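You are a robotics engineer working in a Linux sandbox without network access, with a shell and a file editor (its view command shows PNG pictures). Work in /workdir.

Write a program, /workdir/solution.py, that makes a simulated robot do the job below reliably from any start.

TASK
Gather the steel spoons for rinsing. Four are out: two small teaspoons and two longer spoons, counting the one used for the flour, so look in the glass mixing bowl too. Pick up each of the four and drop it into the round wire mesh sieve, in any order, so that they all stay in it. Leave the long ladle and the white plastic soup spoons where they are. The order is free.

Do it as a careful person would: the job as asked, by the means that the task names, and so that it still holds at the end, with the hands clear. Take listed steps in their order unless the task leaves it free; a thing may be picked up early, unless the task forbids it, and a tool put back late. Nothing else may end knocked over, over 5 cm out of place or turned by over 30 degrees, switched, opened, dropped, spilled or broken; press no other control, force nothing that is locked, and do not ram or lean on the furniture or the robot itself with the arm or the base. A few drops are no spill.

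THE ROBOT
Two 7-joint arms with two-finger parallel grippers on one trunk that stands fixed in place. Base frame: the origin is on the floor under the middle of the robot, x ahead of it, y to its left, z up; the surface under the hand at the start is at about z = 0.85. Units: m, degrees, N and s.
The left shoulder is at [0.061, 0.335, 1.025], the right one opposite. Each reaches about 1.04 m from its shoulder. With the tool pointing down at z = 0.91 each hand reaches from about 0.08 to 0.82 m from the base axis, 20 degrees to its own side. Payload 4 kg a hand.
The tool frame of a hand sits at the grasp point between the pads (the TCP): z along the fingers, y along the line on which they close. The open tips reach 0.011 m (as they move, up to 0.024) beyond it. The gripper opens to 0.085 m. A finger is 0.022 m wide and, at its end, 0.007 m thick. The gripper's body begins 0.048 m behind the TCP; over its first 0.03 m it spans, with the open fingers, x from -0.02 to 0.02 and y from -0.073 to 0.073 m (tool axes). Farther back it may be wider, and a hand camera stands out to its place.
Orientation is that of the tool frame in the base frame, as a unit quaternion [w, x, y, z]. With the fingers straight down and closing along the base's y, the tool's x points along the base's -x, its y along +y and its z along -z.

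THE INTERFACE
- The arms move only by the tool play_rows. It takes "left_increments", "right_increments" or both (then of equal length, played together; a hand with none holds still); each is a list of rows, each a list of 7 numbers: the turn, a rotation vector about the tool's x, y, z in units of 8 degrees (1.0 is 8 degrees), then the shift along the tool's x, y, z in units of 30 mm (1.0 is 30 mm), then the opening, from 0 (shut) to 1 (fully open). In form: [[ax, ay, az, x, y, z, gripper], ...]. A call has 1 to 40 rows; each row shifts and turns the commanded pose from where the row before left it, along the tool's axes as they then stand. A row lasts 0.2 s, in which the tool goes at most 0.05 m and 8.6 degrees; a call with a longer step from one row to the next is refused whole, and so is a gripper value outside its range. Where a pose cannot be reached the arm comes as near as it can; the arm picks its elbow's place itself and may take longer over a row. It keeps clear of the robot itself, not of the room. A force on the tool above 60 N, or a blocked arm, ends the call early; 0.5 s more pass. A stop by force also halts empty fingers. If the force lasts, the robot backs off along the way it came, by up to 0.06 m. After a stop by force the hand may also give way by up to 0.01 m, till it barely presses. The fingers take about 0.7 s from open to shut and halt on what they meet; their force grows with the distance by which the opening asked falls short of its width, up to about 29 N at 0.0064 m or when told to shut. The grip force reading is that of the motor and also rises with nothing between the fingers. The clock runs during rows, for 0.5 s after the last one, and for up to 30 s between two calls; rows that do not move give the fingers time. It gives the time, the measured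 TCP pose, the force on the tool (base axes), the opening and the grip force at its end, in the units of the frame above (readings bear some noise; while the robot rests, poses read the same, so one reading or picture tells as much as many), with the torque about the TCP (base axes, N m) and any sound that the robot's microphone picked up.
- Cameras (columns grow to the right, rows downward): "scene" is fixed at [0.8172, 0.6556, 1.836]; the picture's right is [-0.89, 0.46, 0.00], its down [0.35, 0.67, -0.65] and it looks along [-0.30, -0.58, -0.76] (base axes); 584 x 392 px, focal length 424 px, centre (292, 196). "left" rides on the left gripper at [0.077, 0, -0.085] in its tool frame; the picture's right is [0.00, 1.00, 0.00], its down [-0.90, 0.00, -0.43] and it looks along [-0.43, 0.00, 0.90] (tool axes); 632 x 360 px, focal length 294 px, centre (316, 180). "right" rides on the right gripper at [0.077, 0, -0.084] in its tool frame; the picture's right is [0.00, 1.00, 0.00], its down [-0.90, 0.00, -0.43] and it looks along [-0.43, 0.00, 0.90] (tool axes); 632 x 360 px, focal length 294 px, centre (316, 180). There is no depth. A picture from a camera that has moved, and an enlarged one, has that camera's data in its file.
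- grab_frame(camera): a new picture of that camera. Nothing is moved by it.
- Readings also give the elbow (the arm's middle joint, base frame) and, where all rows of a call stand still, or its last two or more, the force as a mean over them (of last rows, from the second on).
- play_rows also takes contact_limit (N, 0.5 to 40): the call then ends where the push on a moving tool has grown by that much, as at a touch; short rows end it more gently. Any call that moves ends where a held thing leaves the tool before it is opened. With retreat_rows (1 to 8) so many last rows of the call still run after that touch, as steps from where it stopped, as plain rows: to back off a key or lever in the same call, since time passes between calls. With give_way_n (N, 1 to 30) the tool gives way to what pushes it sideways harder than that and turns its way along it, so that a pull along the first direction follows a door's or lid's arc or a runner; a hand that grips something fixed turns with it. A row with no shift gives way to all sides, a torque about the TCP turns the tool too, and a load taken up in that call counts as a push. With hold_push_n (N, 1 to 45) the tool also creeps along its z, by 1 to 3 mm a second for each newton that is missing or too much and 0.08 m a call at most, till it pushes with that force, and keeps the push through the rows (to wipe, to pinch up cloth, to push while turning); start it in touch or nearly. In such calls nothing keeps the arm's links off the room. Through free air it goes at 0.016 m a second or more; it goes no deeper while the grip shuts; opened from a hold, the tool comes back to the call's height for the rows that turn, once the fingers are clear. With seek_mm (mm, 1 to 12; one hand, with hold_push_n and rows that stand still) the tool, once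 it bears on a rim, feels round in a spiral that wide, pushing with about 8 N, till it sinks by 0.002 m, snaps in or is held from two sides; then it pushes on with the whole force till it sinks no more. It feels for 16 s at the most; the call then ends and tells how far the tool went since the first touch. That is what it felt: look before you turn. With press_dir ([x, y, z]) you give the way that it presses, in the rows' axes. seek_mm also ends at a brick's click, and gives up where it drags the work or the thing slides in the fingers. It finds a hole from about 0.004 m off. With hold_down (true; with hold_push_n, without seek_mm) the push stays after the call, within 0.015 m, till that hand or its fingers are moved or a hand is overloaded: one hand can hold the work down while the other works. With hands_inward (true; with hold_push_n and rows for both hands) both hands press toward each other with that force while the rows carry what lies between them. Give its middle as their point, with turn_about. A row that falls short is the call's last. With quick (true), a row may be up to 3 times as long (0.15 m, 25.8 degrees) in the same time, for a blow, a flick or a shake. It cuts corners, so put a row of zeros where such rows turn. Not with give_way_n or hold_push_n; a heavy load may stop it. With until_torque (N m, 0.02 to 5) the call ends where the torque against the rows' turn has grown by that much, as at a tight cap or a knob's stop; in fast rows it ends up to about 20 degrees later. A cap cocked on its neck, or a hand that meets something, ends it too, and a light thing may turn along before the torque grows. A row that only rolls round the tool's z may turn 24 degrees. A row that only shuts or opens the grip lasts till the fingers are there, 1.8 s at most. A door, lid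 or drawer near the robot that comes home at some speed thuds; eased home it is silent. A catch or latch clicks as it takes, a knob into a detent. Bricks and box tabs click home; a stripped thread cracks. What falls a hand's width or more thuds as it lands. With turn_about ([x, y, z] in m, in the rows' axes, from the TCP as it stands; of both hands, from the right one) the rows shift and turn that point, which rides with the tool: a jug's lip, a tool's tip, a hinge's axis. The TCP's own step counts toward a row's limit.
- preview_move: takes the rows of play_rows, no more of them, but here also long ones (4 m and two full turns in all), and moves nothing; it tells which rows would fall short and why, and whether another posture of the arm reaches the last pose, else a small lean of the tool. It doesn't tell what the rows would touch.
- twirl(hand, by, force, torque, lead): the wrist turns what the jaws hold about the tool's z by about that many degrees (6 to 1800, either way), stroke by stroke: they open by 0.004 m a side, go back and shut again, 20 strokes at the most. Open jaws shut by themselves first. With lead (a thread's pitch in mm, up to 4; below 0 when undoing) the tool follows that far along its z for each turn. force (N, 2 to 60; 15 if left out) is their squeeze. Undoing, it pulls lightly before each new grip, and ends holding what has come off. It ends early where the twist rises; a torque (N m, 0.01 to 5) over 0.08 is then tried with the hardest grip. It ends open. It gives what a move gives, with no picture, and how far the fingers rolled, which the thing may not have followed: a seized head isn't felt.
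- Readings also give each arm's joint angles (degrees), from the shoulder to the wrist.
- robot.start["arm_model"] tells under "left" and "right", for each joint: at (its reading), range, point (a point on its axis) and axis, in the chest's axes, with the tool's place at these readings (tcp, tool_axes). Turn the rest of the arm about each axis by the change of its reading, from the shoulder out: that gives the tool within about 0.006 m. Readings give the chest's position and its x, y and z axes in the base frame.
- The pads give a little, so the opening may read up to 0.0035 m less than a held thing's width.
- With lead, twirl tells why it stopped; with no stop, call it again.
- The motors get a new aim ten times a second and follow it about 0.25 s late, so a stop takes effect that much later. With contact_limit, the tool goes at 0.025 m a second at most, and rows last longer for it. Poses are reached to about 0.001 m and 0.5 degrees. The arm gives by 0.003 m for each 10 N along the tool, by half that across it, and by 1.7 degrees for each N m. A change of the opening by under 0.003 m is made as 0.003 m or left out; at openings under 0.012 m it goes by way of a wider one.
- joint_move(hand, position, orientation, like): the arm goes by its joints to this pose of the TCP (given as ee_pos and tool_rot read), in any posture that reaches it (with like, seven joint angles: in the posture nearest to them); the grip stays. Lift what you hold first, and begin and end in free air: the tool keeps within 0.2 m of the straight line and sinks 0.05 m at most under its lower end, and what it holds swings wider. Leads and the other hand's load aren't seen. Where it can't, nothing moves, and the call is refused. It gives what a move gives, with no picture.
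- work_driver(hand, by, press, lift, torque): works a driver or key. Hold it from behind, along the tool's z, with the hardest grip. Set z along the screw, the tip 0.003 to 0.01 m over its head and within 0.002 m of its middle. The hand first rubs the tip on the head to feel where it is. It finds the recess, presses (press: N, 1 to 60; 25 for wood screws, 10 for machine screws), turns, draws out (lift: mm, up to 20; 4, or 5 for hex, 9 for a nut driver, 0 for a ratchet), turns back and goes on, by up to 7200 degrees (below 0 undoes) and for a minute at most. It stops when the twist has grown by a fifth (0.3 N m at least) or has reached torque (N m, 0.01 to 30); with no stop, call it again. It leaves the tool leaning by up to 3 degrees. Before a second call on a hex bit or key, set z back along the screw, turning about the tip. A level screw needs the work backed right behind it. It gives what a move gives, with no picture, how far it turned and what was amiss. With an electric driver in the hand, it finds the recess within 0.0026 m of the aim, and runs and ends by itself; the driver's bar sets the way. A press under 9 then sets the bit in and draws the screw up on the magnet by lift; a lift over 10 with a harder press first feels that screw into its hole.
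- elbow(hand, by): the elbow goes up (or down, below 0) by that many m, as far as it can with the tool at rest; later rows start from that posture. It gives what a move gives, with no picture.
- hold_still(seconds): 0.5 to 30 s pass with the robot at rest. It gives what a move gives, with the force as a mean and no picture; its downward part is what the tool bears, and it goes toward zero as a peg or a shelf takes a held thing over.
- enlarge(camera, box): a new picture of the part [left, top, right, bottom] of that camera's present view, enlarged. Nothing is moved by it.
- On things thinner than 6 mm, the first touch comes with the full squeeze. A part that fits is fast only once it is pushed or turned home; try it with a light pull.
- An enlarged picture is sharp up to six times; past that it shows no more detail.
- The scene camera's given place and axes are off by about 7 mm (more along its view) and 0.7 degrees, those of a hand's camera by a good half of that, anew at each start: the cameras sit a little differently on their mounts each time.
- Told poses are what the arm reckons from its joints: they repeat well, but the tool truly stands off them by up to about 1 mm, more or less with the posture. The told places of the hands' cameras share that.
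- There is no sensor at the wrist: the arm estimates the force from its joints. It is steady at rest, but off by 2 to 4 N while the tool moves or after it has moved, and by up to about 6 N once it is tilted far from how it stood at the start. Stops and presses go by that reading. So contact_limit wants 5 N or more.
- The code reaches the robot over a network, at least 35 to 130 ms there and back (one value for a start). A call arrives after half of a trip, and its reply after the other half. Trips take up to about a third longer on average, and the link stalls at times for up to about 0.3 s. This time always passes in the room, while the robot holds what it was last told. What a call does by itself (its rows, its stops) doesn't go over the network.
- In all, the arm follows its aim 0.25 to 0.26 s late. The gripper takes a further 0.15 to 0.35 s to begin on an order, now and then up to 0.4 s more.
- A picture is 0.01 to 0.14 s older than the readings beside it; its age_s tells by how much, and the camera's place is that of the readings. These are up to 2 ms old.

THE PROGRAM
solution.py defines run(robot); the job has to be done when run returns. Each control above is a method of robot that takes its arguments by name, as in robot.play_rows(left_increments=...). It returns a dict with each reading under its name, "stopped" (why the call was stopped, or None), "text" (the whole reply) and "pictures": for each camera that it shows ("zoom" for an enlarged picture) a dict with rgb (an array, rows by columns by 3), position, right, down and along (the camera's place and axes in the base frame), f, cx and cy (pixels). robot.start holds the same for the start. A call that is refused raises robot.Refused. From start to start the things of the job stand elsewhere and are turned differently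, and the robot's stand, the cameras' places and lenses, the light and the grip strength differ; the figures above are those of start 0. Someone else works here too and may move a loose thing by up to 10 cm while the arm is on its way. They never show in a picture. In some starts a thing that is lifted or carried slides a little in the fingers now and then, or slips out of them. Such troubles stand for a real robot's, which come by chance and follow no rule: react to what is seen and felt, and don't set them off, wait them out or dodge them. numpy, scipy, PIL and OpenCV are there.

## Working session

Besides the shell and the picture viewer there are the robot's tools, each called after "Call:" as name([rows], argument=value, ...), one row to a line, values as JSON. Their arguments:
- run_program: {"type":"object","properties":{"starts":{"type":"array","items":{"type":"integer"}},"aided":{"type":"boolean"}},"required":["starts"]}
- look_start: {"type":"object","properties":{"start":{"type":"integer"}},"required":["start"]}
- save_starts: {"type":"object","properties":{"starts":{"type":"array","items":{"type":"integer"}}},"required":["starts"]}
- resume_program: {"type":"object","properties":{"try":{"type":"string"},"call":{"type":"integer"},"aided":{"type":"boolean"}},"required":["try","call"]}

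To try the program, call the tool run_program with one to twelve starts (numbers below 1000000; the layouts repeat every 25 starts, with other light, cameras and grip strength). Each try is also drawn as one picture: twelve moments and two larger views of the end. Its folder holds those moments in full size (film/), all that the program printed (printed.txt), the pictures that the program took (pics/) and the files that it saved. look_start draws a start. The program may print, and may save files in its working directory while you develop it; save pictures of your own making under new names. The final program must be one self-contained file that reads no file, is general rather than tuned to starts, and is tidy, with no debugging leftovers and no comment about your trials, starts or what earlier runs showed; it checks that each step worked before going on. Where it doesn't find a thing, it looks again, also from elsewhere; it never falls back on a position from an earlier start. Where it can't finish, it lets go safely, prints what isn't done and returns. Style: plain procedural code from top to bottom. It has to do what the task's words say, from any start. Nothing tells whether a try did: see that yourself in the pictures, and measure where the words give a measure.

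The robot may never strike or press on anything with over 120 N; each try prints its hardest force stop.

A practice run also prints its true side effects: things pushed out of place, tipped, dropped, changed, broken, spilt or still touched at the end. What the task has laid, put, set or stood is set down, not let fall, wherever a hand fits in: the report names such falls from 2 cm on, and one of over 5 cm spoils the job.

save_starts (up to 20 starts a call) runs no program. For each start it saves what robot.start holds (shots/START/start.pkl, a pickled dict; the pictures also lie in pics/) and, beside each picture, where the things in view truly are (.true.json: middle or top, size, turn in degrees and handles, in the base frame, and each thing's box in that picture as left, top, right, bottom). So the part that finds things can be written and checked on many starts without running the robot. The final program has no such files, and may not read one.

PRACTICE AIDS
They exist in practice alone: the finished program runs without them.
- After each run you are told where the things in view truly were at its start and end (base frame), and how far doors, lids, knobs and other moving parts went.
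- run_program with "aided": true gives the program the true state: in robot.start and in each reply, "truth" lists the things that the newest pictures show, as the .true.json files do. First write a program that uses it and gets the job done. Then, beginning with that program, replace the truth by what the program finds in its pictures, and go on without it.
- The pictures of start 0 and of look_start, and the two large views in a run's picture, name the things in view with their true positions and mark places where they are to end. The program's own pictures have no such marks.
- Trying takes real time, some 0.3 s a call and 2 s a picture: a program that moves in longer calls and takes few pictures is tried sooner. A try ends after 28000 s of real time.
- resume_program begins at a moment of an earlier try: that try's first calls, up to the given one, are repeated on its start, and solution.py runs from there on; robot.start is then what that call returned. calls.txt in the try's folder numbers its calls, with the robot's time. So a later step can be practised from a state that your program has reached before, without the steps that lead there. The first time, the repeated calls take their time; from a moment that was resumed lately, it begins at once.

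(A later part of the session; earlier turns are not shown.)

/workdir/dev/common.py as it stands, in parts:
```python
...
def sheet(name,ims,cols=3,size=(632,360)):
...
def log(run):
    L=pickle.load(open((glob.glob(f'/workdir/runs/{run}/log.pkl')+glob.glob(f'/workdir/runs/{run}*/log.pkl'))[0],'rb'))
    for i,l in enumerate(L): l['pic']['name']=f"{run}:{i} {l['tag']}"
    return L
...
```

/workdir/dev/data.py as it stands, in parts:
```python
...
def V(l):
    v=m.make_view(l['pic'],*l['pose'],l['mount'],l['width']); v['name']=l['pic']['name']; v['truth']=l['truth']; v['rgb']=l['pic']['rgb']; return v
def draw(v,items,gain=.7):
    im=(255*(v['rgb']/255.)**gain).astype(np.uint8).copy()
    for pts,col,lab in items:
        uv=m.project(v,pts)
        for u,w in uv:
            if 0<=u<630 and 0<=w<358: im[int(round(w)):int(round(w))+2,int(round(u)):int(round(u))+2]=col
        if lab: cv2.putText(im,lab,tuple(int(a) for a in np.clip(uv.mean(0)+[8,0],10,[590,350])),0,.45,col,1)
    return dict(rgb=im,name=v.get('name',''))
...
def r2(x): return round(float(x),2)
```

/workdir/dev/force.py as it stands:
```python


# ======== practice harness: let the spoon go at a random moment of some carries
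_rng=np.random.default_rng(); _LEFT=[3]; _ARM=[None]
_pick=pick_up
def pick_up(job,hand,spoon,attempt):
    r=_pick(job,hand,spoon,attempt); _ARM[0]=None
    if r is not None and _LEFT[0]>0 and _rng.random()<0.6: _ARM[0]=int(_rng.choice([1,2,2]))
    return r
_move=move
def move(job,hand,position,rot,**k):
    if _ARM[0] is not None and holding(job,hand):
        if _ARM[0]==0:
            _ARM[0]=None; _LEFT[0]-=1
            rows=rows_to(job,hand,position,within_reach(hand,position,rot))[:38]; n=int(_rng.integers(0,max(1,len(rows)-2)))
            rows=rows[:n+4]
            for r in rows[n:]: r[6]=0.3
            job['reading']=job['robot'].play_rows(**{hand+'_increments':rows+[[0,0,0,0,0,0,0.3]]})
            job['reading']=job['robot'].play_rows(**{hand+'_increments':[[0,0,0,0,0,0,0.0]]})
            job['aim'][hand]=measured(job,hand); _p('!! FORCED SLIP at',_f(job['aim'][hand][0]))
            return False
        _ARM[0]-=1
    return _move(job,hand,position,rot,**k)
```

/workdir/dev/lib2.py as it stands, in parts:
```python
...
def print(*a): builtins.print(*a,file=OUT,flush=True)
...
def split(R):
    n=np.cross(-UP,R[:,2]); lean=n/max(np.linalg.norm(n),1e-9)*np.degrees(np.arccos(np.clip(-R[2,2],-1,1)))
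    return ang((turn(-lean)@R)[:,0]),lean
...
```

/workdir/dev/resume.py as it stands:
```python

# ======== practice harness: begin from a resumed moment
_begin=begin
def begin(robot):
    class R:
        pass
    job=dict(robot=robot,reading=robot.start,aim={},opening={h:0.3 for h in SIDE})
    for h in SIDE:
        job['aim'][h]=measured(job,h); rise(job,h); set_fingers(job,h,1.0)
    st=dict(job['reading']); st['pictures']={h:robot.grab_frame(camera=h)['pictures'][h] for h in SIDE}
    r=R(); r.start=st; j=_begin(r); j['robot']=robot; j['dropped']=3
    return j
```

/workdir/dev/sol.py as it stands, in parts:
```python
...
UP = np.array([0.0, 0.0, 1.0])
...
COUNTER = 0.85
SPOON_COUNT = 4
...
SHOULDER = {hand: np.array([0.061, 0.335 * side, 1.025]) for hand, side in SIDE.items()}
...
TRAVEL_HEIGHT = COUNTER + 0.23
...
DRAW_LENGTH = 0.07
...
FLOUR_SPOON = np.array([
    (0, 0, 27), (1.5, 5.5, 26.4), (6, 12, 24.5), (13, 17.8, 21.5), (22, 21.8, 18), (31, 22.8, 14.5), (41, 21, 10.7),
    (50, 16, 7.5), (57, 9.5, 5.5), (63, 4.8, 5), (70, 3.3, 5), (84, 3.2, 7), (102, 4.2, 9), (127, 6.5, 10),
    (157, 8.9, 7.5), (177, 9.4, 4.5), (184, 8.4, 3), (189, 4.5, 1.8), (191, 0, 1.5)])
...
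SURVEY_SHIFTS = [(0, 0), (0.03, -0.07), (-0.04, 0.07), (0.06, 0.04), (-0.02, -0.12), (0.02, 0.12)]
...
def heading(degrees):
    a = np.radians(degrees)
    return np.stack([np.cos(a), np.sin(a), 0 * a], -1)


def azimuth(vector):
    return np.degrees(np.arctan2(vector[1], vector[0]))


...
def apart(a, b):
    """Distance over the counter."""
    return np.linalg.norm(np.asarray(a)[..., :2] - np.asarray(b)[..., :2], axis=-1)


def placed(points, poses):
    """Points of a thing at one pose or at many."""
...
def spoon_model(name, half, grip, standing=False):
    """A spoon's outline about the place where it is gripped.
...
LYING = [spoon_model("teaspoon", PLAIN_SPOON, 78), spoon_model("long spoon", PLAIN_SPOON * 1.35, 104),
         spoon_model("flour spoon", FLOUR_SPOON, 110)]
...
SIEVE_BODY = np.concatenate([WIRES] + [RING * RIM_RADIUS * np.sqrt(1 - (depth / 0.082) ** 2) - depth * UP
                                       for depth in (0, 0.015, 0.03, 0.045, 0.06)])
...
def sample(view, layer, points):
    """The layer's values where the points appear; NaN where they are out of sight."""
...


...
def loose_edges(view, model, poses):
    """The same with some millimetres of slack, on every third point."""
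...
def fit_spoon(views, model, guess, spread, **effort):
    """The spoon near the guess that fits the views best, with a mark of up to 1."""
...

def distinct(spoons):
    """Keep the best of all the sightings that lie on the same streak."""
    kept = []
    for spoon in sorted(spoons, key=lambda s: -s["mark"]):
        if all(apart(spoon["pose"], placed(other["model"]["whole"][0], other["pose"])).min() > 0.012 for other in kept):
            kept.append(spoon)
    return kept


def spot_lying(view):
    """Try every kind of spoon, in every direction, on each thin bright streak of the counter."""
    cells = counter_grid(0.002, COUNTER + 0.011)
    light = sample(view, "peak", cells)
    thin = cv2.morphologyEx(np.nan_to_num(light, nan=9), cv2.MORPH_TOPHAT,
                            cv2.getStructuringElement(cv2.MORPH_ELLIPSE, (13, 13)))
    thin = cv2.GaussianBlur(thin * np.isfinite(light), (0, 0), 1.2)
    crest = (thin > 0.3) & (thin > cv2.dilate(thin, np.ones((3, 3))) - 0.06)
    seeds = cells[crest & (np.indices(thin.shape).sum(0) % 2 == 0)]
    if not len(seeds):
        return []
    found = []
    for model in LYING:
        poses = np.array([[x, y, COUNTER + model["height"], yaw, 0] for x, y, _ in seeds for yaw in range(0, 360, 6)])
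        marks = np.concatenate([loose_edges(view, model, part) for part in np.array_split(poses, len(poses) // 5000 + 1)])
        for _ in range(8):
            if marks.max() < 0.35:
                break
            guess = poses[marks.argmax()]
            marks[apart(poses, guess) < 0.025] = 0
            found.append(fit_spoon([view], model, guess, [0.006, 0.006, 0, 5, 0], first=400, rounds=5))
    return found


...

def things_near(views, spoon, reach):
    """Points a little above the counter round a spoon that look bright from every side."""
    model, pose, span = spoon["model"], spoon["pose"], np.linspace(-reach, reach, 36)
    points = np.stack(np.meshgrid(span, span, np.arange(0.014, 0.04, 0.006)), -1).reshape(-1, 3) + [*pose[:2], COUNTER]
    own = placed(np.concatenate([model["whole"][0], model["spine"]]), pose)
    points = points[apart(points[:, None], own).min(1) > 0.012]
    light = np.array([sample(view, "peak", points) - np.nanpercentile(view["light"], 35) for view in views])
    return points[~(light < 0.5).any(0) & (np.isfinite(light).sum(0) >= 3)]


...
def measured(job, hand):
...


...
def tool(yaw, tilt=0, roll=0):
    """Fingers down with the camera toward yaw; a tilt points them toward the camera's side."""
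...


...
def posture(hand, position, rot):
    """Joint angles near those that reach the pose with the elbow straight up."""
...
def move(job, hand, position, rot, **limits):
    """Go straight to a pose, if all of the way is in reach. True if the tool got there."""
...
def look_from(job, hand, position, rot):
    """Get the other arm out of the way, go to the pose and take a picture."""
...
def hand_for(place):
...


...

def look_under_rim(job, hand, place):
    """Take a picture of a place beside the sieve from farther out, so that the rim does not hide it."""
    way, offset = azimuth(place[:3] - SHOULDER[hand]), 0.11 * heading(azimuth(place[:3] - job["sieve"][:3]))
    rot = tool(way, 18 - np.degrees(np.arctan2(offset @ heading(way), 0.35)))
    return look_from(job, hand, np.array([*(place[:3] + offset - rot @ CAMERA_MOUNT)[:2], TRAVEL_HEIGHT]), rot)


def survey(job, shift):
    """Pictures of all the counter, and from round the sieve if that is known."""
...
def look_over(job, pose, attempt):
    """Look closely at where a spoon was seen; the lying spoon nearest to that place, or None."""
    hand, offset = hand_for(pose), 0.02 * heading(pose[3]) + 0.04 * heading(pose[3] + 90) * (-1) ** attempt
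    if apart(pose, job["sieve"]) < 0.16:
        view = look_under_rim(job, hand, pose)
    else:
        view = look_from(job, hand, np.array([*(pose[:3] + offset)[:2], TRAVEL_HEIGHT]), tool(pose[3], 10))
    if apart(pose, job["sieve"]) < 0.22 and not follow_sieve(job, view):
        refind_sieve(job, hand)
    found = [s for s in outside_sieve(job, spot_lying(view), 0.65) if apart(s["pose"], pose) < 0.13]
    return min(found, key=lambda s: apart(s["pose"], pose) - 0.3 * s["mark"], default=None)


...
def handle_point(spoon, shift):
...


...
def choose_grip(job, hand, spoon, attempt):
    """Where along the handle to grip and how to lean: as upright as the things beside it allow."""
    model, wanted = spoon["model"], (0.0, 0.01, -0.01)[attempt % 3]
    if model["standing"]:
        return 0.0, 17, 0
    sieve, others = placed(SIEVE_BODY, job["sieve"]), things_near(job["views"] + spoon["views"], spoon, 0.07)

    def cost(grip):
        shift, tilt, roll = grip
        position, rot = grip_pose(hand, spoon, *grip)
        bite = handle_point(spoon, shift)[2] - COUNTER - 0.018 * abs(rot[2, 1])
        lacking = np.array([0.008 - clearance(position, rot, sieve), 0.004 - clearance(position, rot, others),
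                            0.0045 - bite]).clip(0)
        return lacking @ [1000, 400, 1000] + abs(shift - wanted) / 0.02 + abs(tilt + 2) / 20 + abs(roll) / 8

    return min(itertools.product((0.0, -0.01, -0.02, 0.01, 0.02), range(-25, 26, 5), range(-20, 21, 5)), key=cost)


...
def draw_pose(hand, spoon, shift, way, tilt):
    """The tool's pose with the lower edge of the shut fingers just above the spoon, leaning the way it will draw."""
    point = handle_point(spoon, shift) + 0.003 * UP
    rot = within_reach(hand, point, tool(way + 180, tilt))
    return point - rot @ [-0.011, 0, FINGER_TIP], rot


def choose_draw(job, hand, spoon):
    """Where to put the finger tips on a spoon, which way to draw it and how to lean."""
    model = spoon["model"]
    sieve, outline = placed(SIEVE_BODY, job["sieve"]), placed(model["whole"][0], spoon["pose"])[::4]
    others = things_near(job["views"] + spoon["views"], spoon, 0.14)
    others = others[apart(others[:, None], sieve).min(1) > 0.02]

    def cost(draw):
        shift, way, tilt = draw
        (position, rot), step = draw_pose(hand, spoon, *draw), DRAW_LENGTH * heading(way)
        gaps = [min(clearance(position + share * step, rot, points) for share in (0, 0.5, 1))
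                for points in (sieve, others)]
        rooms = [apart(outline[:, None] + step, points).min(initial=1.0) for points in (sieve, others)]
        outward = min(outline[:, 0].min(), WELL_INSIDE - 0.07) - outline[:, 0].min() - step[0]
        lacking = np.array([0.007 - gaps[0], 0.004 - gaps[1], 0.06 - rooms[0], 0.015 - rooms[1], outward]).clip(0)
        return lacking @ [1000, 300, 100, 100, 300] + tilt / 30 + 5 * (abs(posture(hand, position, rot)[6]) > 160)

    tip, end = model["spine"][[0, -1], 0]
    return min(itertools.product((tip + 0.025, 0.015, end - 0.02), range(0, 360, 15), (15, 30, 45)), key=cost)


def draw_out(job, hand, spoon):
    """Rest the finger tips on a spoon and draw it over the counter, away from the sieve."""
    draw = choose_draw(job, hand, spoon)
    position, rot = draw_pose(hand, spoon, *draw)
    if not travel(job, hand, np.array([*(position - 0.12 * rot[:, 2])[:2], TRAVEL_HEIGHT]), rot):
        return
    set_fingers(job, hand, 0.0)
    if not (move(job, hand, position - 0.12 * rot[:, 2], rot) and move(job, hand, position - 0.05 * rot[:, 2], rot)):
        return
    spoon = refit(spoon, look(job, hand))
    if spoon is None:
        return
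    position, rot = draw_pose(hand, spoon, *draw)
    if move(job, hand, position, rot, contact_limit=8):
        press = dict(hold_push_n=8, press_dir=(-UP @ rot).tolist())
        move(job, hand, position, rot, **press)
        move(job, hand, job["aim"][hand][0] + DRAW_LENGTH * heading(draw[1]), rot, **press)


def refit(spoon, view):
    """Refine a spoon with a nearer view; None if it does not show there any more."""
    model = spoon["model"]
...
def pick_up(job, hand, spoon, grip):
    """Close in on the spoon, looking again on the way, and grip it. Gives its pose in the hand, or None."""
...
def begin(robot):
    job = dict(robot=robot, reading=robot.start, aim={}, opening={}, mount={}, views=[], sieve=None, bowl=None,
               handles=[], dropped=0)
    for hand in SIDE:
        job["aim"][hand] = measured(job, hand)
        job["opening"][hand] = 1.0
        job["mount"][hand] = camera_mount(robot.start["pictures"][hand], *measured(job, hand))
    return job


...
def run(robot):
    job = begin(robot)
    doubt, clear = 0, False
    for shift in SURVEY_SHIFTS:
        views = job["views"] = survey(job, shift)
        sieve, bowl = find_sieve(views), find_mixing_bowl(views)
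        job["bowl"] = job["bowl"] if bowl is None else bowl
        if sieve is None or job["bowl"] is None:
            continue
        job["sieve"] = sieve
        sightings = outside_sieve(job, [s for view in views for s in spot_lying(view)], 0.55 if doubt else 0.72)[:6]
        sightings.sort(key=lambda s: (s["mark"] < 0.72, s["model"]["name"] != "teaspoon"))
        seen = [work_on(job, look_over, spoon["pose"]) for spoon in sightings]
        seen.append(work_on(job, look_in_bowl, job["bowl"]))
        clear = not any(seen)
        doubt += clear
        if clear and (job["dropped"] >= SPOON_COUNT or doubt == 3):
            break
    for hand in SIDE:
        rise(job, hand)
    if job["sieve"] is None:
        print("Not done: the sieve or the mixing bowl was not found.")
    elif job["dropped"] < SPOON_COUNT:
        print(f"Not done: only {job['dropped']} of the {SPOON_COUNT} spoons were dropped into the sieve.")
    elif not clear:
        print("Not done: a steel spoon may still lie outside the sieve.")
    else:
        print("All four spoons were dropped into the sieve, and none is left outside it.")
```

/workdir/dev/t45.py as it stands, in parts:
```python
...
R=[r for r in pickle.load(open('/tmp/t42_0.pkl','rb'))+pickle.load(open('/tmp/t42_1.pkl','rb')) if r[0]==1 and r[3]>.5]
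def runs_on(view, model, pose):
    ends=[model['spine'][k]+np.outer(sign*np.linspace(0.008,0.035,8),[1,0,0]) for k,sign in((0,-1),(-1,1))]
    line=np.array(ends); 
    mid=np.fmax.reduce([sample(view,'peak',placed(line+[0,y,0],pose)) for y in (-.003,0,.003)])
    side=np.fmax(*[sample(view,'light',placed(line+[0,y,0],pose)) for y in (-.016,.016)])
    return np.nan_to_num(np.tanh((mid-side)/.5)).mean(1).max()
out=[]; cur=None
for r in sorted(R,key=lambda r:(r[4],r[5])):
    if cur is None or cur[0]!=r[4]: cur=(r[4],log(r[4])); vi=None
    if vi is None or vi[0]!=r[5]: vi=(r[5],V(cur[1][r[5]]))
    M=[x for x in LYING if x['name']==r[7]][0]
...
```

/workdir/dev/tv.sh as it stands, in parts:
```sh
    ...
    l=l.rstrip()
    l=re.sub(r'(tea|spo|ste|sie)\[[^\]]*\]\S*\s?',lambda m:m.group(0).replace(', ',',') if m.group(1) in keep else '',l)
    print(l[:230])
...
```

```bash
cd /workdir/dev && python - <<'EOF'
s=open('sol.py').read()
def rep(a,b):
    global s
    assert s.count(a)==1,(s.count(a),a)
    s=s.replace(a,b)
rep('''def distinct(spoons):''','''def runs_on(view, model, pose):
    """How clearly the bright streak goes on past an end of the spoon, as the ladle's handle would."""
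    past = np.outer(np.linspace(0.008, 0.035, 8), [1, 0, 0])
    line = np.array([model["spine"][0] - past, model["spine"][-1] + past])
    middle, sides = (np.fmax.reduce([sample(view, layer, placed(line + [0, y, 0], pose)) for y in offsets])
                     for layer, offsets in (("peak", (-0.003, 0, 0.003)), ("light", (-0.016, 0.016))))
    return np.nan_to_num(np.tanh((middle - sides) / 0.5)).mean(1).max()


def distinct(spoons):''')
rep('''        marks = np.concatenate([loose_edges(view, model, part) for part in np.array_split(poses, len(poses) // 5000 + 1)])
''','''        marks = np.concatenate([loose_edges(view, model, poses[i:i + 5000]) for i in range(0, len(poses), 5000)])
''')
rep('''            found.append(fit_spoon([view], model, guess, [0.006, 0.006, 0, 5, 0], first=400, rounds=5))
''','''            spoon = fit_spoon([view], model, guess, [0.006, 0.006, 0, 5, 0], first=400, rounds=5)
            if spoon["mark"] > 0.45:
                spoon = fit_spoon([view], model, spoon["pose"], [0.01, 0.01, 0, 5, 0])
                spoon["mark"] -= 0.5 * max(0.0, runs_on(view, model, spoon["pose"]) - 0.5)
                found.append(spoon)
''')
rep('''def things_near(views, spoon, reach):
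    """Points a little above the counter round a spoon that look bright from every side."""
    model, pose, span = spoon["model"], spoon["pose"], np.linspace(-reach, reach, 36)
    points = np.stack(np.meshgrid(span, span, np.arange(0.014, 0.04, 0.006)), -1).reshape(-1, 3) + [*pose[:2], COUNTER]
''','''def things_near(views, spoon, reach, lowest):
    """Points a little above the counter round a spoon that look bright from every side."""
    model, pose, span = spoon["model"], spoon["pose"], np.linspace(-reach, reach, 36)
    points = np.stack(np.meshgrid(span, span, np.arange(lowest, 0.04, 0.006)), -1).reshape(-1, 3) + [*pose[:2], COUNTER]
''')
rep('''spoon["views"], spoon, 0.07)''','''spoon["views"], spoon, 0.07, 0.014)''')
rep('''spoon["views"], spoon, 0.14)''','''spoon["views"], spoon, 0.14, 0.007)''')
rep('''def look_under_rim(job, hand, place):
    """Take a picture of a place beside the sieve from farther out, so that the rim does not hide it."""
    way, offset = azimuth(place[:3] - SHOULDER[hand]), 0.11 * heading(azimuth(place[:3] - job["sieve"][:3]))
''','''def look_under_rim(job, hand, place, skew=0):
    """Take a picture of a place beside the sieve from farther out, so that the rim does not hide it."""
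    way, offset = azimuth(place[:3] - SHOULDER[hand]), 0.11 * heading(azimuth(place[:3] - job["sieve"][:3]) + skew)
''')
rep('''    hand, offset = hand_for(pose), 0.02 * heading(pose[3]) + 0.04 * heading(pose[3] + 90) * (-1) ** attempt
    if apart(pose, job["sieve"]) < 0.16:
        view = look_under_rim(job, hand, pose)
    else:
        view = look_from(job, hand, np.array([*(pose[:3] + offset)[:2], TRAVEL_HEIGHT]), tool(pose[3], 10))
''','''    hand, side = hand_for(pose), (-1) ** (job["sweep"] + attempt)
    if apart(pose, job["sieve"]) < 0.15:
        view = look_under_rim(job, hand, pose, 15 * side)
    else:
        place = pose[:3] + 0.02 * heading(pose[3]) + 0.04 * side * heading(pose[3] + 90)
        view = look_from(job, hand, np.array([*place[:2], TRAVEL_HEIGHT]), tool(pose[3], 10))
''')
rep('''    point = handle_point(spoon, shift) + 0.003 * UP
''','''    point = handle_point(spoon, shift) + 0.003 * UP - 0.002 * heading(way)
''')
rep('''def choose_draw(job, hand, spoon):''','''def choose_draw(job, hand, spoon, attempt):''')
rep('''    model = spoon["model"]
    sieve, outline = placed(SIEVE_BODY, job["sieve"]), placed(model["whole"][0], spoon["pose"])[::4]
''','''    model = spoon["model"]
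    shifts = (0.015, model["spine"][0, 0] + 0.025, model["spine"][-1, 0] - 0.02)
    sieve, outline = placed(SIEVE_BODY, job["sieve"]), placed(model["whole"][0], spoon["pose"])[::4]
''')
rep('''        rooms = [apart(outline[:, None] + step, points).min(initial=1.0) for points in (sieve, others)]
''','''        swept = np.concatenate([outline + step / 2, outline + step])
        rooms = apart(outline[:, None] + step, sieve).min(), apart(swept[:, None], others).min(initial=1.0)
''')
rep('''        return lacking @ [1000, 300, 100, 100, 300] + tilt / 30 + 5 * (abs(posture(hand, position, rot)[6]) > 160)

    tip, end = model["spine"][[0, -1], 0]
    return min(itertools.product((tip + 0.025, 0.015, end - 0.02), range(0, 360, 15), (15, 30, 45)), key=cost)
''','''        twisted = abs(posture(hand, position, rot)[6]) > 160
        return lacking @ [1000, 300, 100, 200, 300] + tilt / 30 + (shift != shifts[attempt]) + 5 * twisted

    return min(itertools.product(shifts, range(0, 360, 15), (15, 30, 45)), key=cost)
''')
rep('''def draw_out(job, hand, spoon):''','''def draw_out(job, hand, spoon, attempt):''')
rep('''    draw = choose_draw(job, hand, spoon)
''','''    draw = choose_draw(job, hand, spoon, attempt)
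''')
rep('''    if move(job, hand, position, rot, contact_limit=8):
        press = dict(hold_push_n=8, press_dir=(-UP @ rot).tolist())
        move(job, hand, position, rot, **press)
        move(job, hand, job["aim"][hand][0] + DRAW_LENGTH * heading(draw[1]), rot, **press)
''','''    move(job, hand, position, rot, contact_limit=8)
    if np.linalg.norm(measured(job, hand)[0] - position) < 0.006:
        step = DRAW_LENGTH / 10 * heading(draw[1]) @ rot / 0.03
        rows = [[0] * 7] * 10 + [[0, 0, 0, *step.tolist(), 0]] * 10
        job["reading"] = job["robot"].play_rows(**{hand + "_increments": rows}, hold_push_n=8,
                                                press_dir=(-UP @ rot).tolist())
        job["aim"][hand] = measured(job, hand)
''')
rep('''        draw_out(job, hand, spoon)
''','''        draw_out(job, hand, spoon, attempt)
''')
rep('''(0.0, 0.01, -0.01)[attempt % 3]''','''(0.0, 0.01, -0.01)[attempt]''')
rep('''               handles=[], dropped=0)''','''               handles=[], dropped=0, sweep=0)''')
rep('''    for shift in SURVEY_SHIFTS:
        views = job["views"] = survey(job, shift)
''','''    for job["sweep"], shift in enumerate(SURVEY_SHIFTS):
        views = job["views"] = survey(job, shift)
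''')
rep('''        clear = not any(seen)
''','''        clear = not any(seen) and all(spoon["mark"] < 0.8 for spoon in sightings)
''')
rep('''    elif job["dropped"] < SPOON_COUNT:
        print(f"Not done: only {job['dropped']} of the {SPOON_COUNT} spoons were dropped into the sieve.")
    elif not clear:
        print("Not done: a steel spoon may still lie outside the sieve.")
''','''    elif not clear:
        print("Not done: a steel spoon may still be outside the sieve.")
    elif job["dropped"] < SPOON_COUNT:
        print(f"Perhaps not done: {job['dropped']} of the {SPOON_COUNT} spoons were put in, and no other was found.")
''')
open('sol.py','w').write(s)
f=open('force.py').read().replace("def pick_up(job,hand,spoon,attempt):","def pick_up(job,hand,spoon,grip):").replace("_pick(job,hand,spoon,attempt)","_pick(job,hand,spoon,grip)"); open('force.py','w').write(f)
EOF
cd .. && cat dev/sol.py dev/debug.py dev/resume.py > solution.py && python -m py_compile solution.py && echo ok
cat > dev/tq.sh <<'EOF'
# short trace without the moves that went well: tq.sh run things
grep -vE "set_fingers 1.000|^    look [0-9]+$|camera_mount|find_mixing|choose_drop|fit_in_hand|flour_load" /workdir/runs/$1/trace.txt | grep -vE "(travel|move|set_fingers) .* t [0-9.]+  *$" | python3 -c "
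import sys,re
keep='$2'.split(',')
for l in sys.stdin:
    l=re.sub(r'(tea|spo|ste|sie)\[[^\]]*\]\S*\s?',lambda m:m.group(0).replace(', ',',') if m.group(1) in keep else '',l.rstrip())
    if not re.fullmatch(r' +look \d+ *',l): print(l[:220])"
EOF
```

```text
ok
```

Call:
resume_program(try="013_start83", call=434, aided=true)

```text
start 83: the program ran to its end; ended at 735 s after 158 calls; force stops 0; side effects: none; picture: runs/016_start83/film.png
truly, at the start (base frame, m): teaspoon middle [0.34, 0.17, 0.857], turned 0.0 degrees; sieve middle [0.33, -0.05, 0.896], turned -90.0 degrees; teaspoon middle [0.53, 0.11, 0.857], turned 0.0 degrees; spoon middle [0.224, 0.394, 0.859], turned 62.0 degrees; steel tablespoon middle [0.768, -0.217, 0.905], turned -152.0 degrees; ladle middle [0.5, -0.15, 0.894], turned -86.0 degrees; chopped coriander bowl middle [0.605, -0.14, 0.868], turned -90.0 degrees; chopped green chilli bowl middle [0.595, -0.045, 0.868], turned -90.0 degrees; spice box lid middle [0.545, 0.26, 0.857], turned -90.0 degrees; chopped onion bowl middle [0.6, 0.05, 0.868], turned -90.0 degrees; kitchen scale tare button middle [0.482, 0.45, 0.869], slid to -0.0 (shut 0.0, open 0.002); measuring jug middle [0.615, -0.365, 0.922], turned -125.0 degrees; kitchen scale middle [0.565, 0.51, 0.859], turned -87.0 degrees; glass mixing bowl middle [0.802, -0.181, 0.89], turned -90.0 degrees; cumin seed cup middle [0.703, 0.274, 0.868], turned -90.0 degrees; top brown cabinet drawer middle [0.472, 0.35, 0.728], slid to 0.0 (shut 0.0, open 0.575)
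truly, at the end (base frame, m): teaspoon middle [0.387, 0.009, 0.908], turned 153.0 degrees; sieve middle [0.33, -0.05, 0.896], turned -90.0 degrees; teaspoon middle [0.357, -0.011, 0.895], turned -179.0 degrees; spoon middle [0.372, 0.049, 0.923], turned -139.0 degrees; steel tablespoon middle [0.287, 0.009, 0.903], turned -163.0 degrees; measuring jug middle [0.615, -0.365, 0.922], turned -125.0 degrees; ladle middle [0.5, -0.15, 0.894], turned -86.0 degrees; glass mixing bowl middle [0.802, -0.181, 0.89], turned -90.0 degrees; chopped coriander bowl middle [0.605, -0.14, 0.868], turned -90.0 degrees; skimmer middle [0.831, -0.57, 1.237], turned -175.0 degrees; chopped green chilli bowl middle [0.595, -0.045, 0.868], turned -90.0 degrees; steel kadai pan middle [0.645, -0.69, 1.036], turned -65.0 degrees; used soup spoon middle [0.829, -0.017, 0.869], turned 24.0 degrees; turner middle [0.83, -0.67, 1.246], turned 180.0 degrees; big burner pan support middle [0.645, -0.69, 0.964], turned -90.0 degrees; chopped onion bowl middle [0.6, 0.05, 0.868], turned -90.0 degrees
truly, parts that move: kitchen scale tare button slides from 0 (shut) to 2 (open) mm: -0 at the start, -0 to -0 on the way, -0 at the end; top brown cabinet drawer slides from 0 (shut) to 575 (open) mm: 0 at the start, 0 to 0 on the way, 0 at the end; big burner knob turns from 0 (shut) to 170 (open) degrees: 0 at the start, 0 to 0 on the way, 0 at the end; small burner knob turns from 0 (shut) to 170 (open) degrees: 0 at the start, 0 to 0 on the way, 0 at the end
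All four spoons were dropped into the sieve, and none is left outside it.
```

Call:
resume_program(try="013_start75", call=311, aided=true)

```text
start 75: the program ran to its end; ended at 1199 s after 283 calls; force stops 0; side effects: ladle was pushed out of place; ladle was to be left alone; picture: runs/017_start75/film.png
truly, at the start (base frame, m): teaspoon middle [0.297, 0.18, 0.857], turned -178.0 degrees; sieve middle [0.34, -0.139, 0.896], turned 105.0 degrees; teaspoon middle [0.58, 0.11, 0.857], turned 0.0 degrees; spoon middle [0.416, 0.386, 0.859], turned -74.0 degrees; steel tablespoon middle [0.818, -0.217, 0.905], turned -152.0 degrees; ladle middle [0.55, -0.15, 0.894], turned -86.0 degrees; chopped green chilli bowl middle [0.645, -0.045, 0.868], turned -90.0 degrees; chopped coriander bowl middle [0.655, -0.14, 0.868], turned -90.0 degrees; chopped onion bowl middle [0.65, 0.05, 0.868], turned -90.0 degrees; measuring jug middle [0.665, -0.365, 0.922], turned -125.0 degrees; spice box lid middle [0.595, 0.26, 0.857], turned -90.0 degrees
truly, at the end (base frame, m): teaspoon middle [0.38, -0.213, 0.892], turned 121.0 degrees; sieve middle [0.341, -0.139, 0.896], turned 105.0 degrees; teaspoon middle [0.367, -0.179, 0.891], turned -171.0 degrees; spoon middle [0.396, -0.195, 0.908], turned 176.0 degrees; steel tablespoon middle [0.385, -0.171, 0.913], turned 3.0 degrees; measuring jug middle [0.665, -0.365, 0.922], turned -125.0 degrees; glass mixing bowl middle [0.852, -0.181, 0.89], turned -90.0 degrees; chopped coriander bowl middle [0.658, -0.141, 0.868], turned -95.0 degrees; ladle middle [0.489, -0.21, 0.885], turned -60.0 degrees; chopped green chilli bowl middle [0.645, -0.045, 0.868], turned -90.0 degrees; used soup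 spoon middle [0.879, -0.017, 0.869], turned 24.0 degrees; chopped onion bowl middle [0.65, 0.05, 0.868], turned -90.0 degrees; steel kadai pan middle [0.695, -0.69, 1.036], turned -65.0 degrees; small steel plate middle [0.852, 0.024, 0.86], turned -90.0 degrees; soup spoon middle [0.835, 0.05, 0.869], turned 104.0 degrees
truly, parts that move: kitchen scale tare button slides from 0 (shut) to 2 (open) mm: -0 at the start, -0 to -0 on the way, -0 at the end; big burner knob turns from 0 (shut) to 170 (open) degrees: 0 at the start, 0 to 0 on the way, 0 at the end; pot cupboard drawer slides from 0 (shut) to 575 (open) mm: 0 at the start, 0 to 0 on the way, 0 at the end
All four spoons were dropped into the sieve, and none is left outside it.
```

Call:
resume_program(try="013_start80", call=235, aided=true)

```text
start 80: the program ran to its end; ended at 588 s after 113 calls; force stops 0; side effects: none; picture: runs/018_start80/film.png
truly, at the start (base frame, m): teaspoon middle [0.306, 0.204, 0.857], turned 84.0 degrees; sieve middle [0.267, -0.21, 0.896], turned 98.0 degrees; teaspoon middle [0.358, 0.201, 0.857], turned 91.0 degrees; spoon middle [0.243, 0.405, 0.859], turned -42.0 degrees; steel tablespoon middle [0.768, -0.217, 0.905], turned -152.0 degrees; spice box lid middle [0.545, 0.26, 0.857], turned -90.0 degrees; ladle middle [0.5, -0.15, 0.894], turned -86.0 degrees; chopped green chilli bowl middle [0.595, -0.045, 0.868], turned -90.0 degrees; kitchen scale tare button middle [0.482, 0.45, 0.869], slid to -0.0 (shut 0.0, open 0.002); chopped coriander bowl middle [0.605, -0.14, 0.868], turned -90.0 degrees; chopped onion bowl middle [0.6, 0.05, 0.868], turned -90.0 degrees; cumin seed cup middle [0.703, 0.274, 0.868], turned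 -90.0 degrees; coriander powder cup middle [0.722, 0.213, 0.868], turned -90.0 degrees; kitchen scale middle [0.565, 0.51, 0.859], turned -87.0 degrees; top brown cabinet drawer middle [0.472, 0.35, 0.728], slid to 0.0 (shut 0.0, open 0.575); measuring jug middle [0.615, -0.365, 0.922], turned -125.0 degrees
truly, at the end (base frame, m): teaspoon middle [0.293, -0.262, 0.892], turned 167.0 degrees; sieve middle [0.272, -0.204, 0.896], turned 93.0 degrees; teaspoon middle [0.29, -0.26, 0.888], turned 61.0 degrees; spoon middle [0.298, -0.301, 0.911], turned 142.0 degrees; steel tablespoon middle [0.283, -0.315, 0.923], turned -137.0 degrees; measuring jug middle [0.615, -0.365, 0.922], turned -125.0 degrees; ladle middle [0.5, -0.15, 0.894], turned -86.0 degrees; glass mixing bowl middle [0.802, -0.181, 0.89], turned -90.0 degrees; chopped coriander bowl middle [0.605, -0.14, 0.868], turned -90.0 degrees; skimmer middle [0.831, -0.57, 1.237], turned -175.0 degrees; chopped green chilli bowl middle [0.595, -0.045, 0.868], turned -90.0 degrees; used soup spoon middle [0.829, -0.017, 0.869], turned 24.0 degrees; steel kadai pan middle [0.645, -0.69, 1.036], turned -65.0 degrees; chopped onion bowl middle [0.6, 0.05, 0.868], turned -90.0 degrees; small steel plate middle [0.802, 0.024, 0.86], turned -90.0 degrees; soup spoon middle [0.785, 0.05, 0.869], turned 104.0 degrees
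truly, parts that move: kitchen scale tare button slides from 0 (shut) to 2 (open) mm: -0 at the start, -0 to -0 on the way, -0 at the end; top brown cabinet drawer slides from 0 (shut) to 575 (open) mm: 0 at the start, 0 to 0 on the way, 0 at the end; big burner knob turns from 0 (shut) to 170 (open) degrees: 0 at the start, 0 to 0 on the way, 0 at the end; small burner knob turns from 0 (shut) to 170 (open) degrees: 0 at the start, 0 to 0 on the way, 0 at the end; second brown cabinet drawer slides from 0 (shut) to 575 (open) mm: 0 at the start, 0 to 0 on the way, 0 at the end; pot cupboard drawer slides from 0 (shut) to 575 (open) mm: 0 at the start, 0 to 0 on the way, 0 at the end
All four spoons were dropped into the sieve, and none is left outside it.
```

```bash
cd /workdir && sh dev/tq.sh 017_start75 ste | head -120; cd dev; python - <<'EOF'
from data import *
L=log('017_start75'); last=None
for i,l in enumerate(L):
    T=[(t['centre'],t['yaw']) for t in l['truth'] if t['name']=='ladle']
    if T and T!=last: print(i,l['tag'],T); last=T
EOF
```

```text
> survey
  = find_sieve [0.3566 -0.1985 0.9312 105.2 -6.0]
  = outside_sieve (<flour spoon [0.4177 -0.2755 0.8593 207.1 0.0] 0.79>)
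> look_over
    look 6 ste[0.437,-0.267,0.86]-152/22
  = follow [0.3573 -0.1989 0.9312 105.2 -6.0] 0.58
  = outside_sieve ()
  = look_over None
> look_in_bowl
    look 7 ste[0.437,-0.267,0.86]-152/22
    look 8 ste[0.437,-0.267,0.86]-152/22
  = spot_standing <flour spoonS [0.8719 -0.0354 0.9455 74.9 46.3] 0.31>
  = look_in_bowl None
> survey
  = find_sieve [0.3569 -0.1992 0.9318 105.3 -6.2]
  = outside_sieve (<flour spoon [0.4176 -0.2752 0.8593 206.3 0.0] 0.79>, <long spoon [0.5514 -0.1007 0.8628 272.4 0.0] 0.61>)
> look_over
    look 19 ste[0.437,-0.267,0.86]-152/22
  = follow [0.3557 -0.2000 0.9318 106.5 -6.2] 0.60
  = outside_sieve (<flour spoon [0.4186 -0.2757 0.8593 206.1 0.0] 0.75>)
  = look_over <flour spoon [0.4186 -0.2757 0.8593 206.1 0.0] 0.75>
  = choose_grip (-0.020, 25, -20)
  = hemmed_in True
> draw_out
  = choose_draw (0.015, 300, 45)
    look 20 ste[0.437,-0.267,0.86]-152/22
  = refit <flour spoon [0.4181 -0.2765 0.8593 206.3 0.0] 0.60>
  = draw_out None
  = fetch False
> look_over
    look 21 ste[0.437,-0.267,0.86]-152/22
  = follow [0.3576 -0.1992 0.9318 105.3 -6.2] 0.63
  = outside_sieve (<flour spoon [0.4189 -0.2747 0.8593 205.5 0.0] 0.65>)
  = look_over <flour spoon [0.4189 -0.2747 0.8593 205.5 0.0] 0.65>
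  = choose_grip (-0.020, 25, -20)
  = hemmed_in True
> draw_out
  = choose_draw (0.061, 285, 45)
    look 22 ste[0.437,-0.267,0.86]-152/22
  = refit <flour spoon [0.4178 -0.2739 0.8519 204.8 -6.0] 0.80>
    r move [0.3650 -0.3061 0.8694] 105 w 0.0 t 706.8  FAIL at [0.3679 -0.3133 0.8802] stopped in row 2 (right hand): the force on the tool changed by as much as was asked; the commanded pose now lies on the row's line, a
  = draw_out None
  = fetch False
> look_over
    look 23 ste[0.437,-0.263,0.86]-156/22
  = follow [0.3555 -0.2003 0.9318 106.9 -6.2] 0.56
  = outside_sieve (<flour spoon [0.4188 -0.2717 0.8593 204.2 0.0] 0.65>)
  = look_over <flour spoon [0.4188 -0.2717 0.8593 204.2 0.0] 0.65>
  = choose_grip (-0.020, 25, -20)
  = hemmed_in True
> draw_out
  = choose_draw (-0.085, 270, 30)
    look 24 ste[0.437,-0.263,0.86]-156/22
  = refit <flour spoon [0.4194 -0.2712 0.8593 206.2 0.0] 0.60>
  = draw_out None
  = fetch False
> look_over
    look 25 ste[0.433,-0.265,0.86]-161/22
  = follow [0.3592 -0.1989 0.9318 104.8 -6.2] 0.80
  = outside_sieve ()
  = look_over None
> look_in_bowl
    look 26 ste[0.433,-0.265,0.86]-161/22
    look 27 ste[0.433,-0.265,0.86]-161/22
  = spot_standing <flour spoonS [0.8754 -0.0254 0.9412 85.5 40.3] 0.35>
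  = look_in_bowl None
> survey
  = find_sieve [0.3566 -0.1988 0.9305 105.1 -6.1]
  = outside_sieve (<flour spoon [0.4123 -0.2703 0.8593 196.8 0.0] 0.73>, <long spoon [0.2958 -0.0918 0.8628 274.6 0.0] 0.65>, <long spoon [0.4464 -0.1450 0.8628 315.3 0.0] 0.58>)
> look_over
    look 38 ste[0.433,-0.265,0.86]-161/22
  = follow [0.3567 -0.1980 0.9305 105.2 -6.1] 0.51
  = outside_sieve (<flour spoon [0.4126 -0.2695 0.8593 195.8 0.0] 0.68>)
  = look_over <flour spoon [0.4126 -0.2695 0.8593 195.8 0.0] 0.68>
  = choose_grip (-0.020, 25, -20)
  = hemmed_in True
> draw_out
  = choose_draw (-0.085, 270, 30)
    look 39 ste[0.433,-0.265,0.86]-161/22
  = refit <flour spoon [0.4125 -0.2708 0.8593 196.8 0.0] 0.57>
  = draw_out None
  = fetch False
> look_over
    look 40 ste[0.438,-0.264,0.86]-179/22
  = follow [0.3556 -0.1988 0.9305 104.8 -6.1] 0.58
  = outside_sieve (<flour spoon [0.4122 -0.2648 0.8593 181.7 0.0] 0.68>)
  = look_over <flour spoon [0.4122 -0.2648 0.8593 181.7 0.0] 0.68>
  = choose_grip (-0.020, 25, -20)
  = hemmed_in True
> draw_out
  = choose_draw (-0.085, 270, 30)
    look 41 ste[0.438,-0.264,0.86]-179/22
  = refit <flour spoon [0.4148 -0.2656 0.8593 183.0 0.0] 0.56>
  = draw_out None
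  = fetch False
> look_over
    look 42 ste[0.438,-0.323,0.86]176/22
  = follow [0.3566 -0.1988 0.9305 104.9 -6.1] 0.55
  = outside_sieve (<flour spoon [0.4163 -0.3214 0.8593 177.5 0.0] 0.67>)
  = look_over <flour spoon [0.4163 -0.3214 0.8593 177.5 0.0] 0.67>
  = choose_grip (-0.010, 20, 0)
  = hemmed_in True
> draw_out
  = choose_draw (0.061, 285, 30)
    look 43 ste[0.438,-0.323,0.86]176/22
  = refit <flour spoon [0.4182 -0.3206 0.8593 178.2 0.0] 0.57>
  = draw_out None
  = fetch False
> look_over
    look 44 ste[0.455,-0.35,0.86]-147/22
  = follow [0.3580 -0.1992 0.9305 105.2 -6.1] 0.93
  = outside_sieve ()
  = look_over None
> look_over
    look 45 ste[0.455,-0.35,0.86]-147/22
  = follow [0.3563 -0.1990 0.9305 104.9 -6.1] 0.54
  = outside_sieve ()
  = look_over None
> look_in_bowl
    look 46 ste[0.455,-0.35,0.86]-147/22
0 survey [([0.555, -0.149, 0.894], -87.0)]
25 look_over [([0.47, -0.196, 0.89], -50.0)]
40 look_over [([0.471, -0.251, 0.938], -38.0)]
42 look_over [([0.482, -0.254, 0.932], -42.0)]
45 look_over [([0.483, -0.254, 0.932], -42.0)]
65 lower_into_sieve [([0.489, -0.21, 0.885], -60.0)]
```

```bash
cd /workdir/dev && cat > t46.py <<'EOF'
from data import *
L=log('017_start75'); ims=[]; M=m.LYING[2]
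for i in (6,19,20,22,24,39):
    v=V(L[i]); s=m.fit_spoon([v],M,[0.4186,-0.2757,0.8593,206,0] if i<30 else [0.4125,-0.2708,0.8593,196.8,0],[.006,.006,0,4,0])
    ims.append(draw(v,[(m.placed(M['whole'][0],s['pose']),(255,0,0),'')],1)); print(i,s['pose'].round(3),r2(s['mark']))
sheet('a',ims,3)
EOF
python t46.py
```

```text
6 [  0.417  -0.276   0.859 206.273   0.   ] 0.65
19 [  0.419  -0.276   0.859 206.133   0.   ] 0.75
20 [  0.423  -0.274   0.859 207.247   0.   ] 0.62
22 [  0.418  -0.276   0.859 206.485   0.   ] 0.67
24 [  0.419  -0.271   0.859 206.219   0.   ] 0.6
39 [  0.413  -0.271   0.859 196.807   0.   ] 0.57
```

View /workdir/out/a.png

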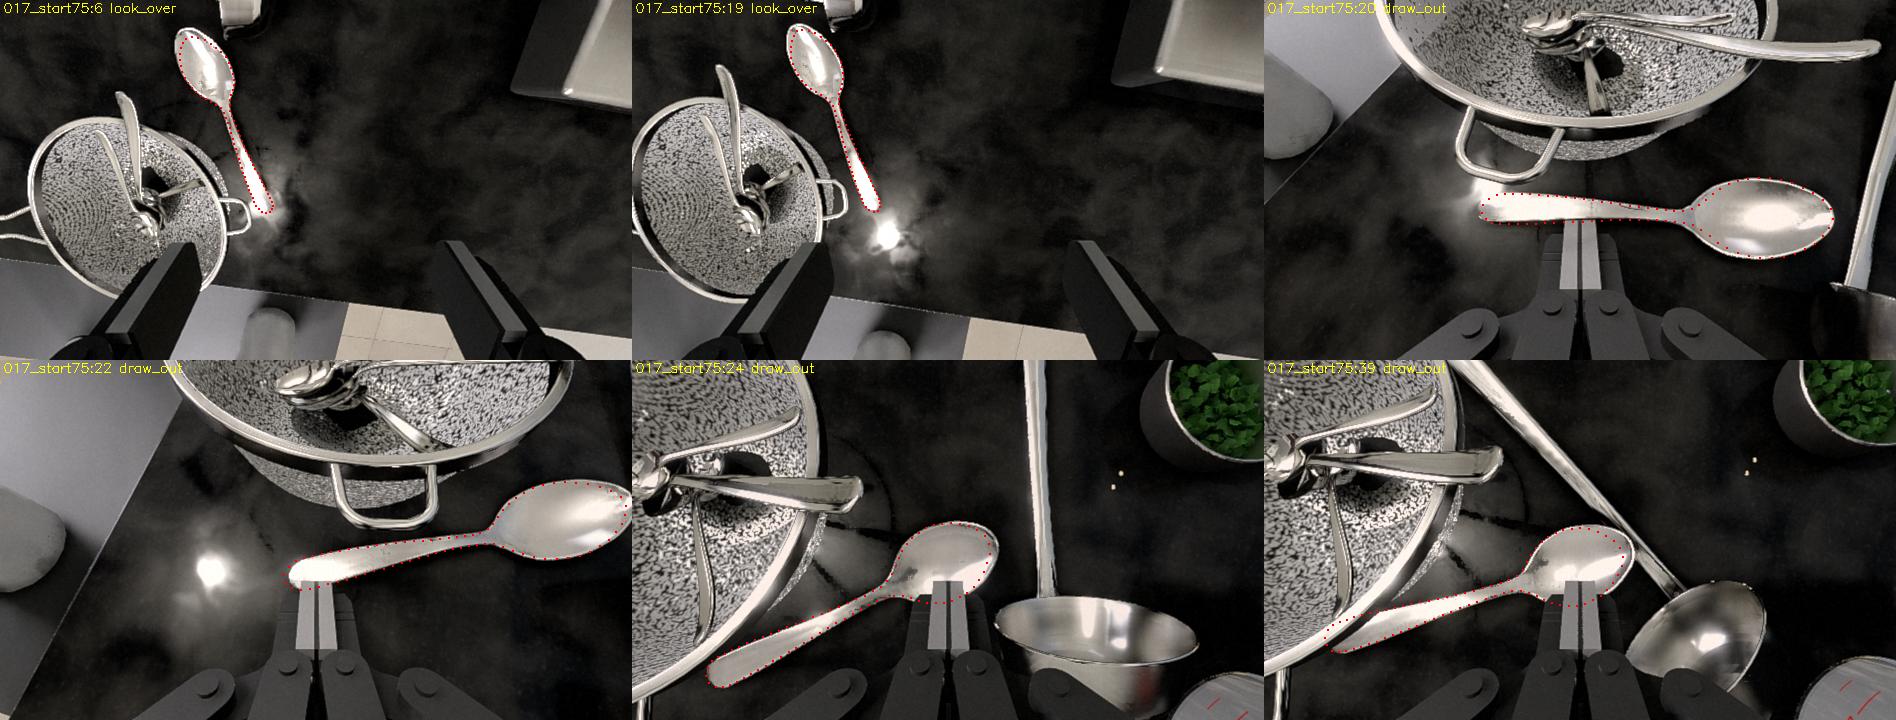

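```bash
cd /workdir/dev && cat > t47.py <<'EOF'
from data import *
from sol import *
L=log('017_start75')
def maps(views):
    span=np.arange(-.3,.3,.005); c=np.array([.5,-.18,COUNTER]); H=np.arange(.008,.11,.007)
    P=np.stack(np.meshgrid(span,span,H,indexing='ij'),-1)+c
    out=[]
    for k,share in((3,0),(7,0),(3,.2),(7,.15)):
        light=np.array([sample(dict(v,w=np.where(np.isfinite(v['light']),cv2.dilate(np.nan_to_num(v['light']),np.ones((k,k))),np.nan).astype(np.float32)),'w',P)-np.nanpercentile(v['light'],35) for v in views])
        n=np.isfinite(light).sum(0); occ=((light<.5).sum(0)<=share*n)&(n>=3)
        top=np.where(occ,H,0).max(-1)
        im=cv2.applyColorMap((top/.11*255).astype(np.uint8),cv2.COLORMAP_TURBO)[...,::-1]*(top>0)[...,None]
        out.append(dict(rgb=cv2.resize(np.ascontiguousarray(im[::-1,::-1]).astype(np.uint8),None,fx=3,fy=3,interpolation=cv2.INTER_NEAREST),name=f'k{k} s{share} n{len(views)}'))
    return out
sheet('a',maps([V(l) for l in L[0:7]])+maps([V(l) for l in L[9:20]]),4,(360,360))
vs=[V(L[i]) for i in (6,19,20,21,22)]; M=LYING[2]
s=fit_spoon(vs,M,[0.4186,-0.2757,0.8593,206,0],[.008,.008,.01,3,10],first=5000,rounds=12); print(s['pose'].round(4),s['mark'])
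for sc in(1.0,1.02,1.04,1.06):
    M2=spoon_model('f',FLOUR_SPOON*sc,110*sc); s=fit_spoon(vs,M2,[0.4186,-0.2757,0.8593,206,0],[.008,.008,.01,3,10],first=5000,rounds=12); print(sc,s['pose'].round(4),r2(s['mark']),[r2(fit_spoon([v],M2,s['pose'],[.004,.004,0,2,0])['mark']) for v in vs])
EOF
python t47.py
```

```text
[  0.4169  -0.2754   0.8564 205.0574  -4.753 ] 0.6868838
1.0 [  0.4169  -0.2754   0.8564 205.0574  -4.753 ] 0.69 [0.69, 0.81, 0.7, 0.68, 0.74]
1.02 [  0.4165  -0.2751   0.8545 204.7024  -6.1125] 0.69 [0.7, 0.84, 0.73, 0.7, 0.69]
1.04 [  0.4166  -0.2786   0.865  207.3902   3.2155] 0.66 [0.7, 0.71, 0.65, 0.7, 0.67]
1.06 [  0.416   -0.2736   0.8495 204.4175  -6.7144] 0.68 [0.7, 0.89, 0.73, 0.71, 0.67]
```

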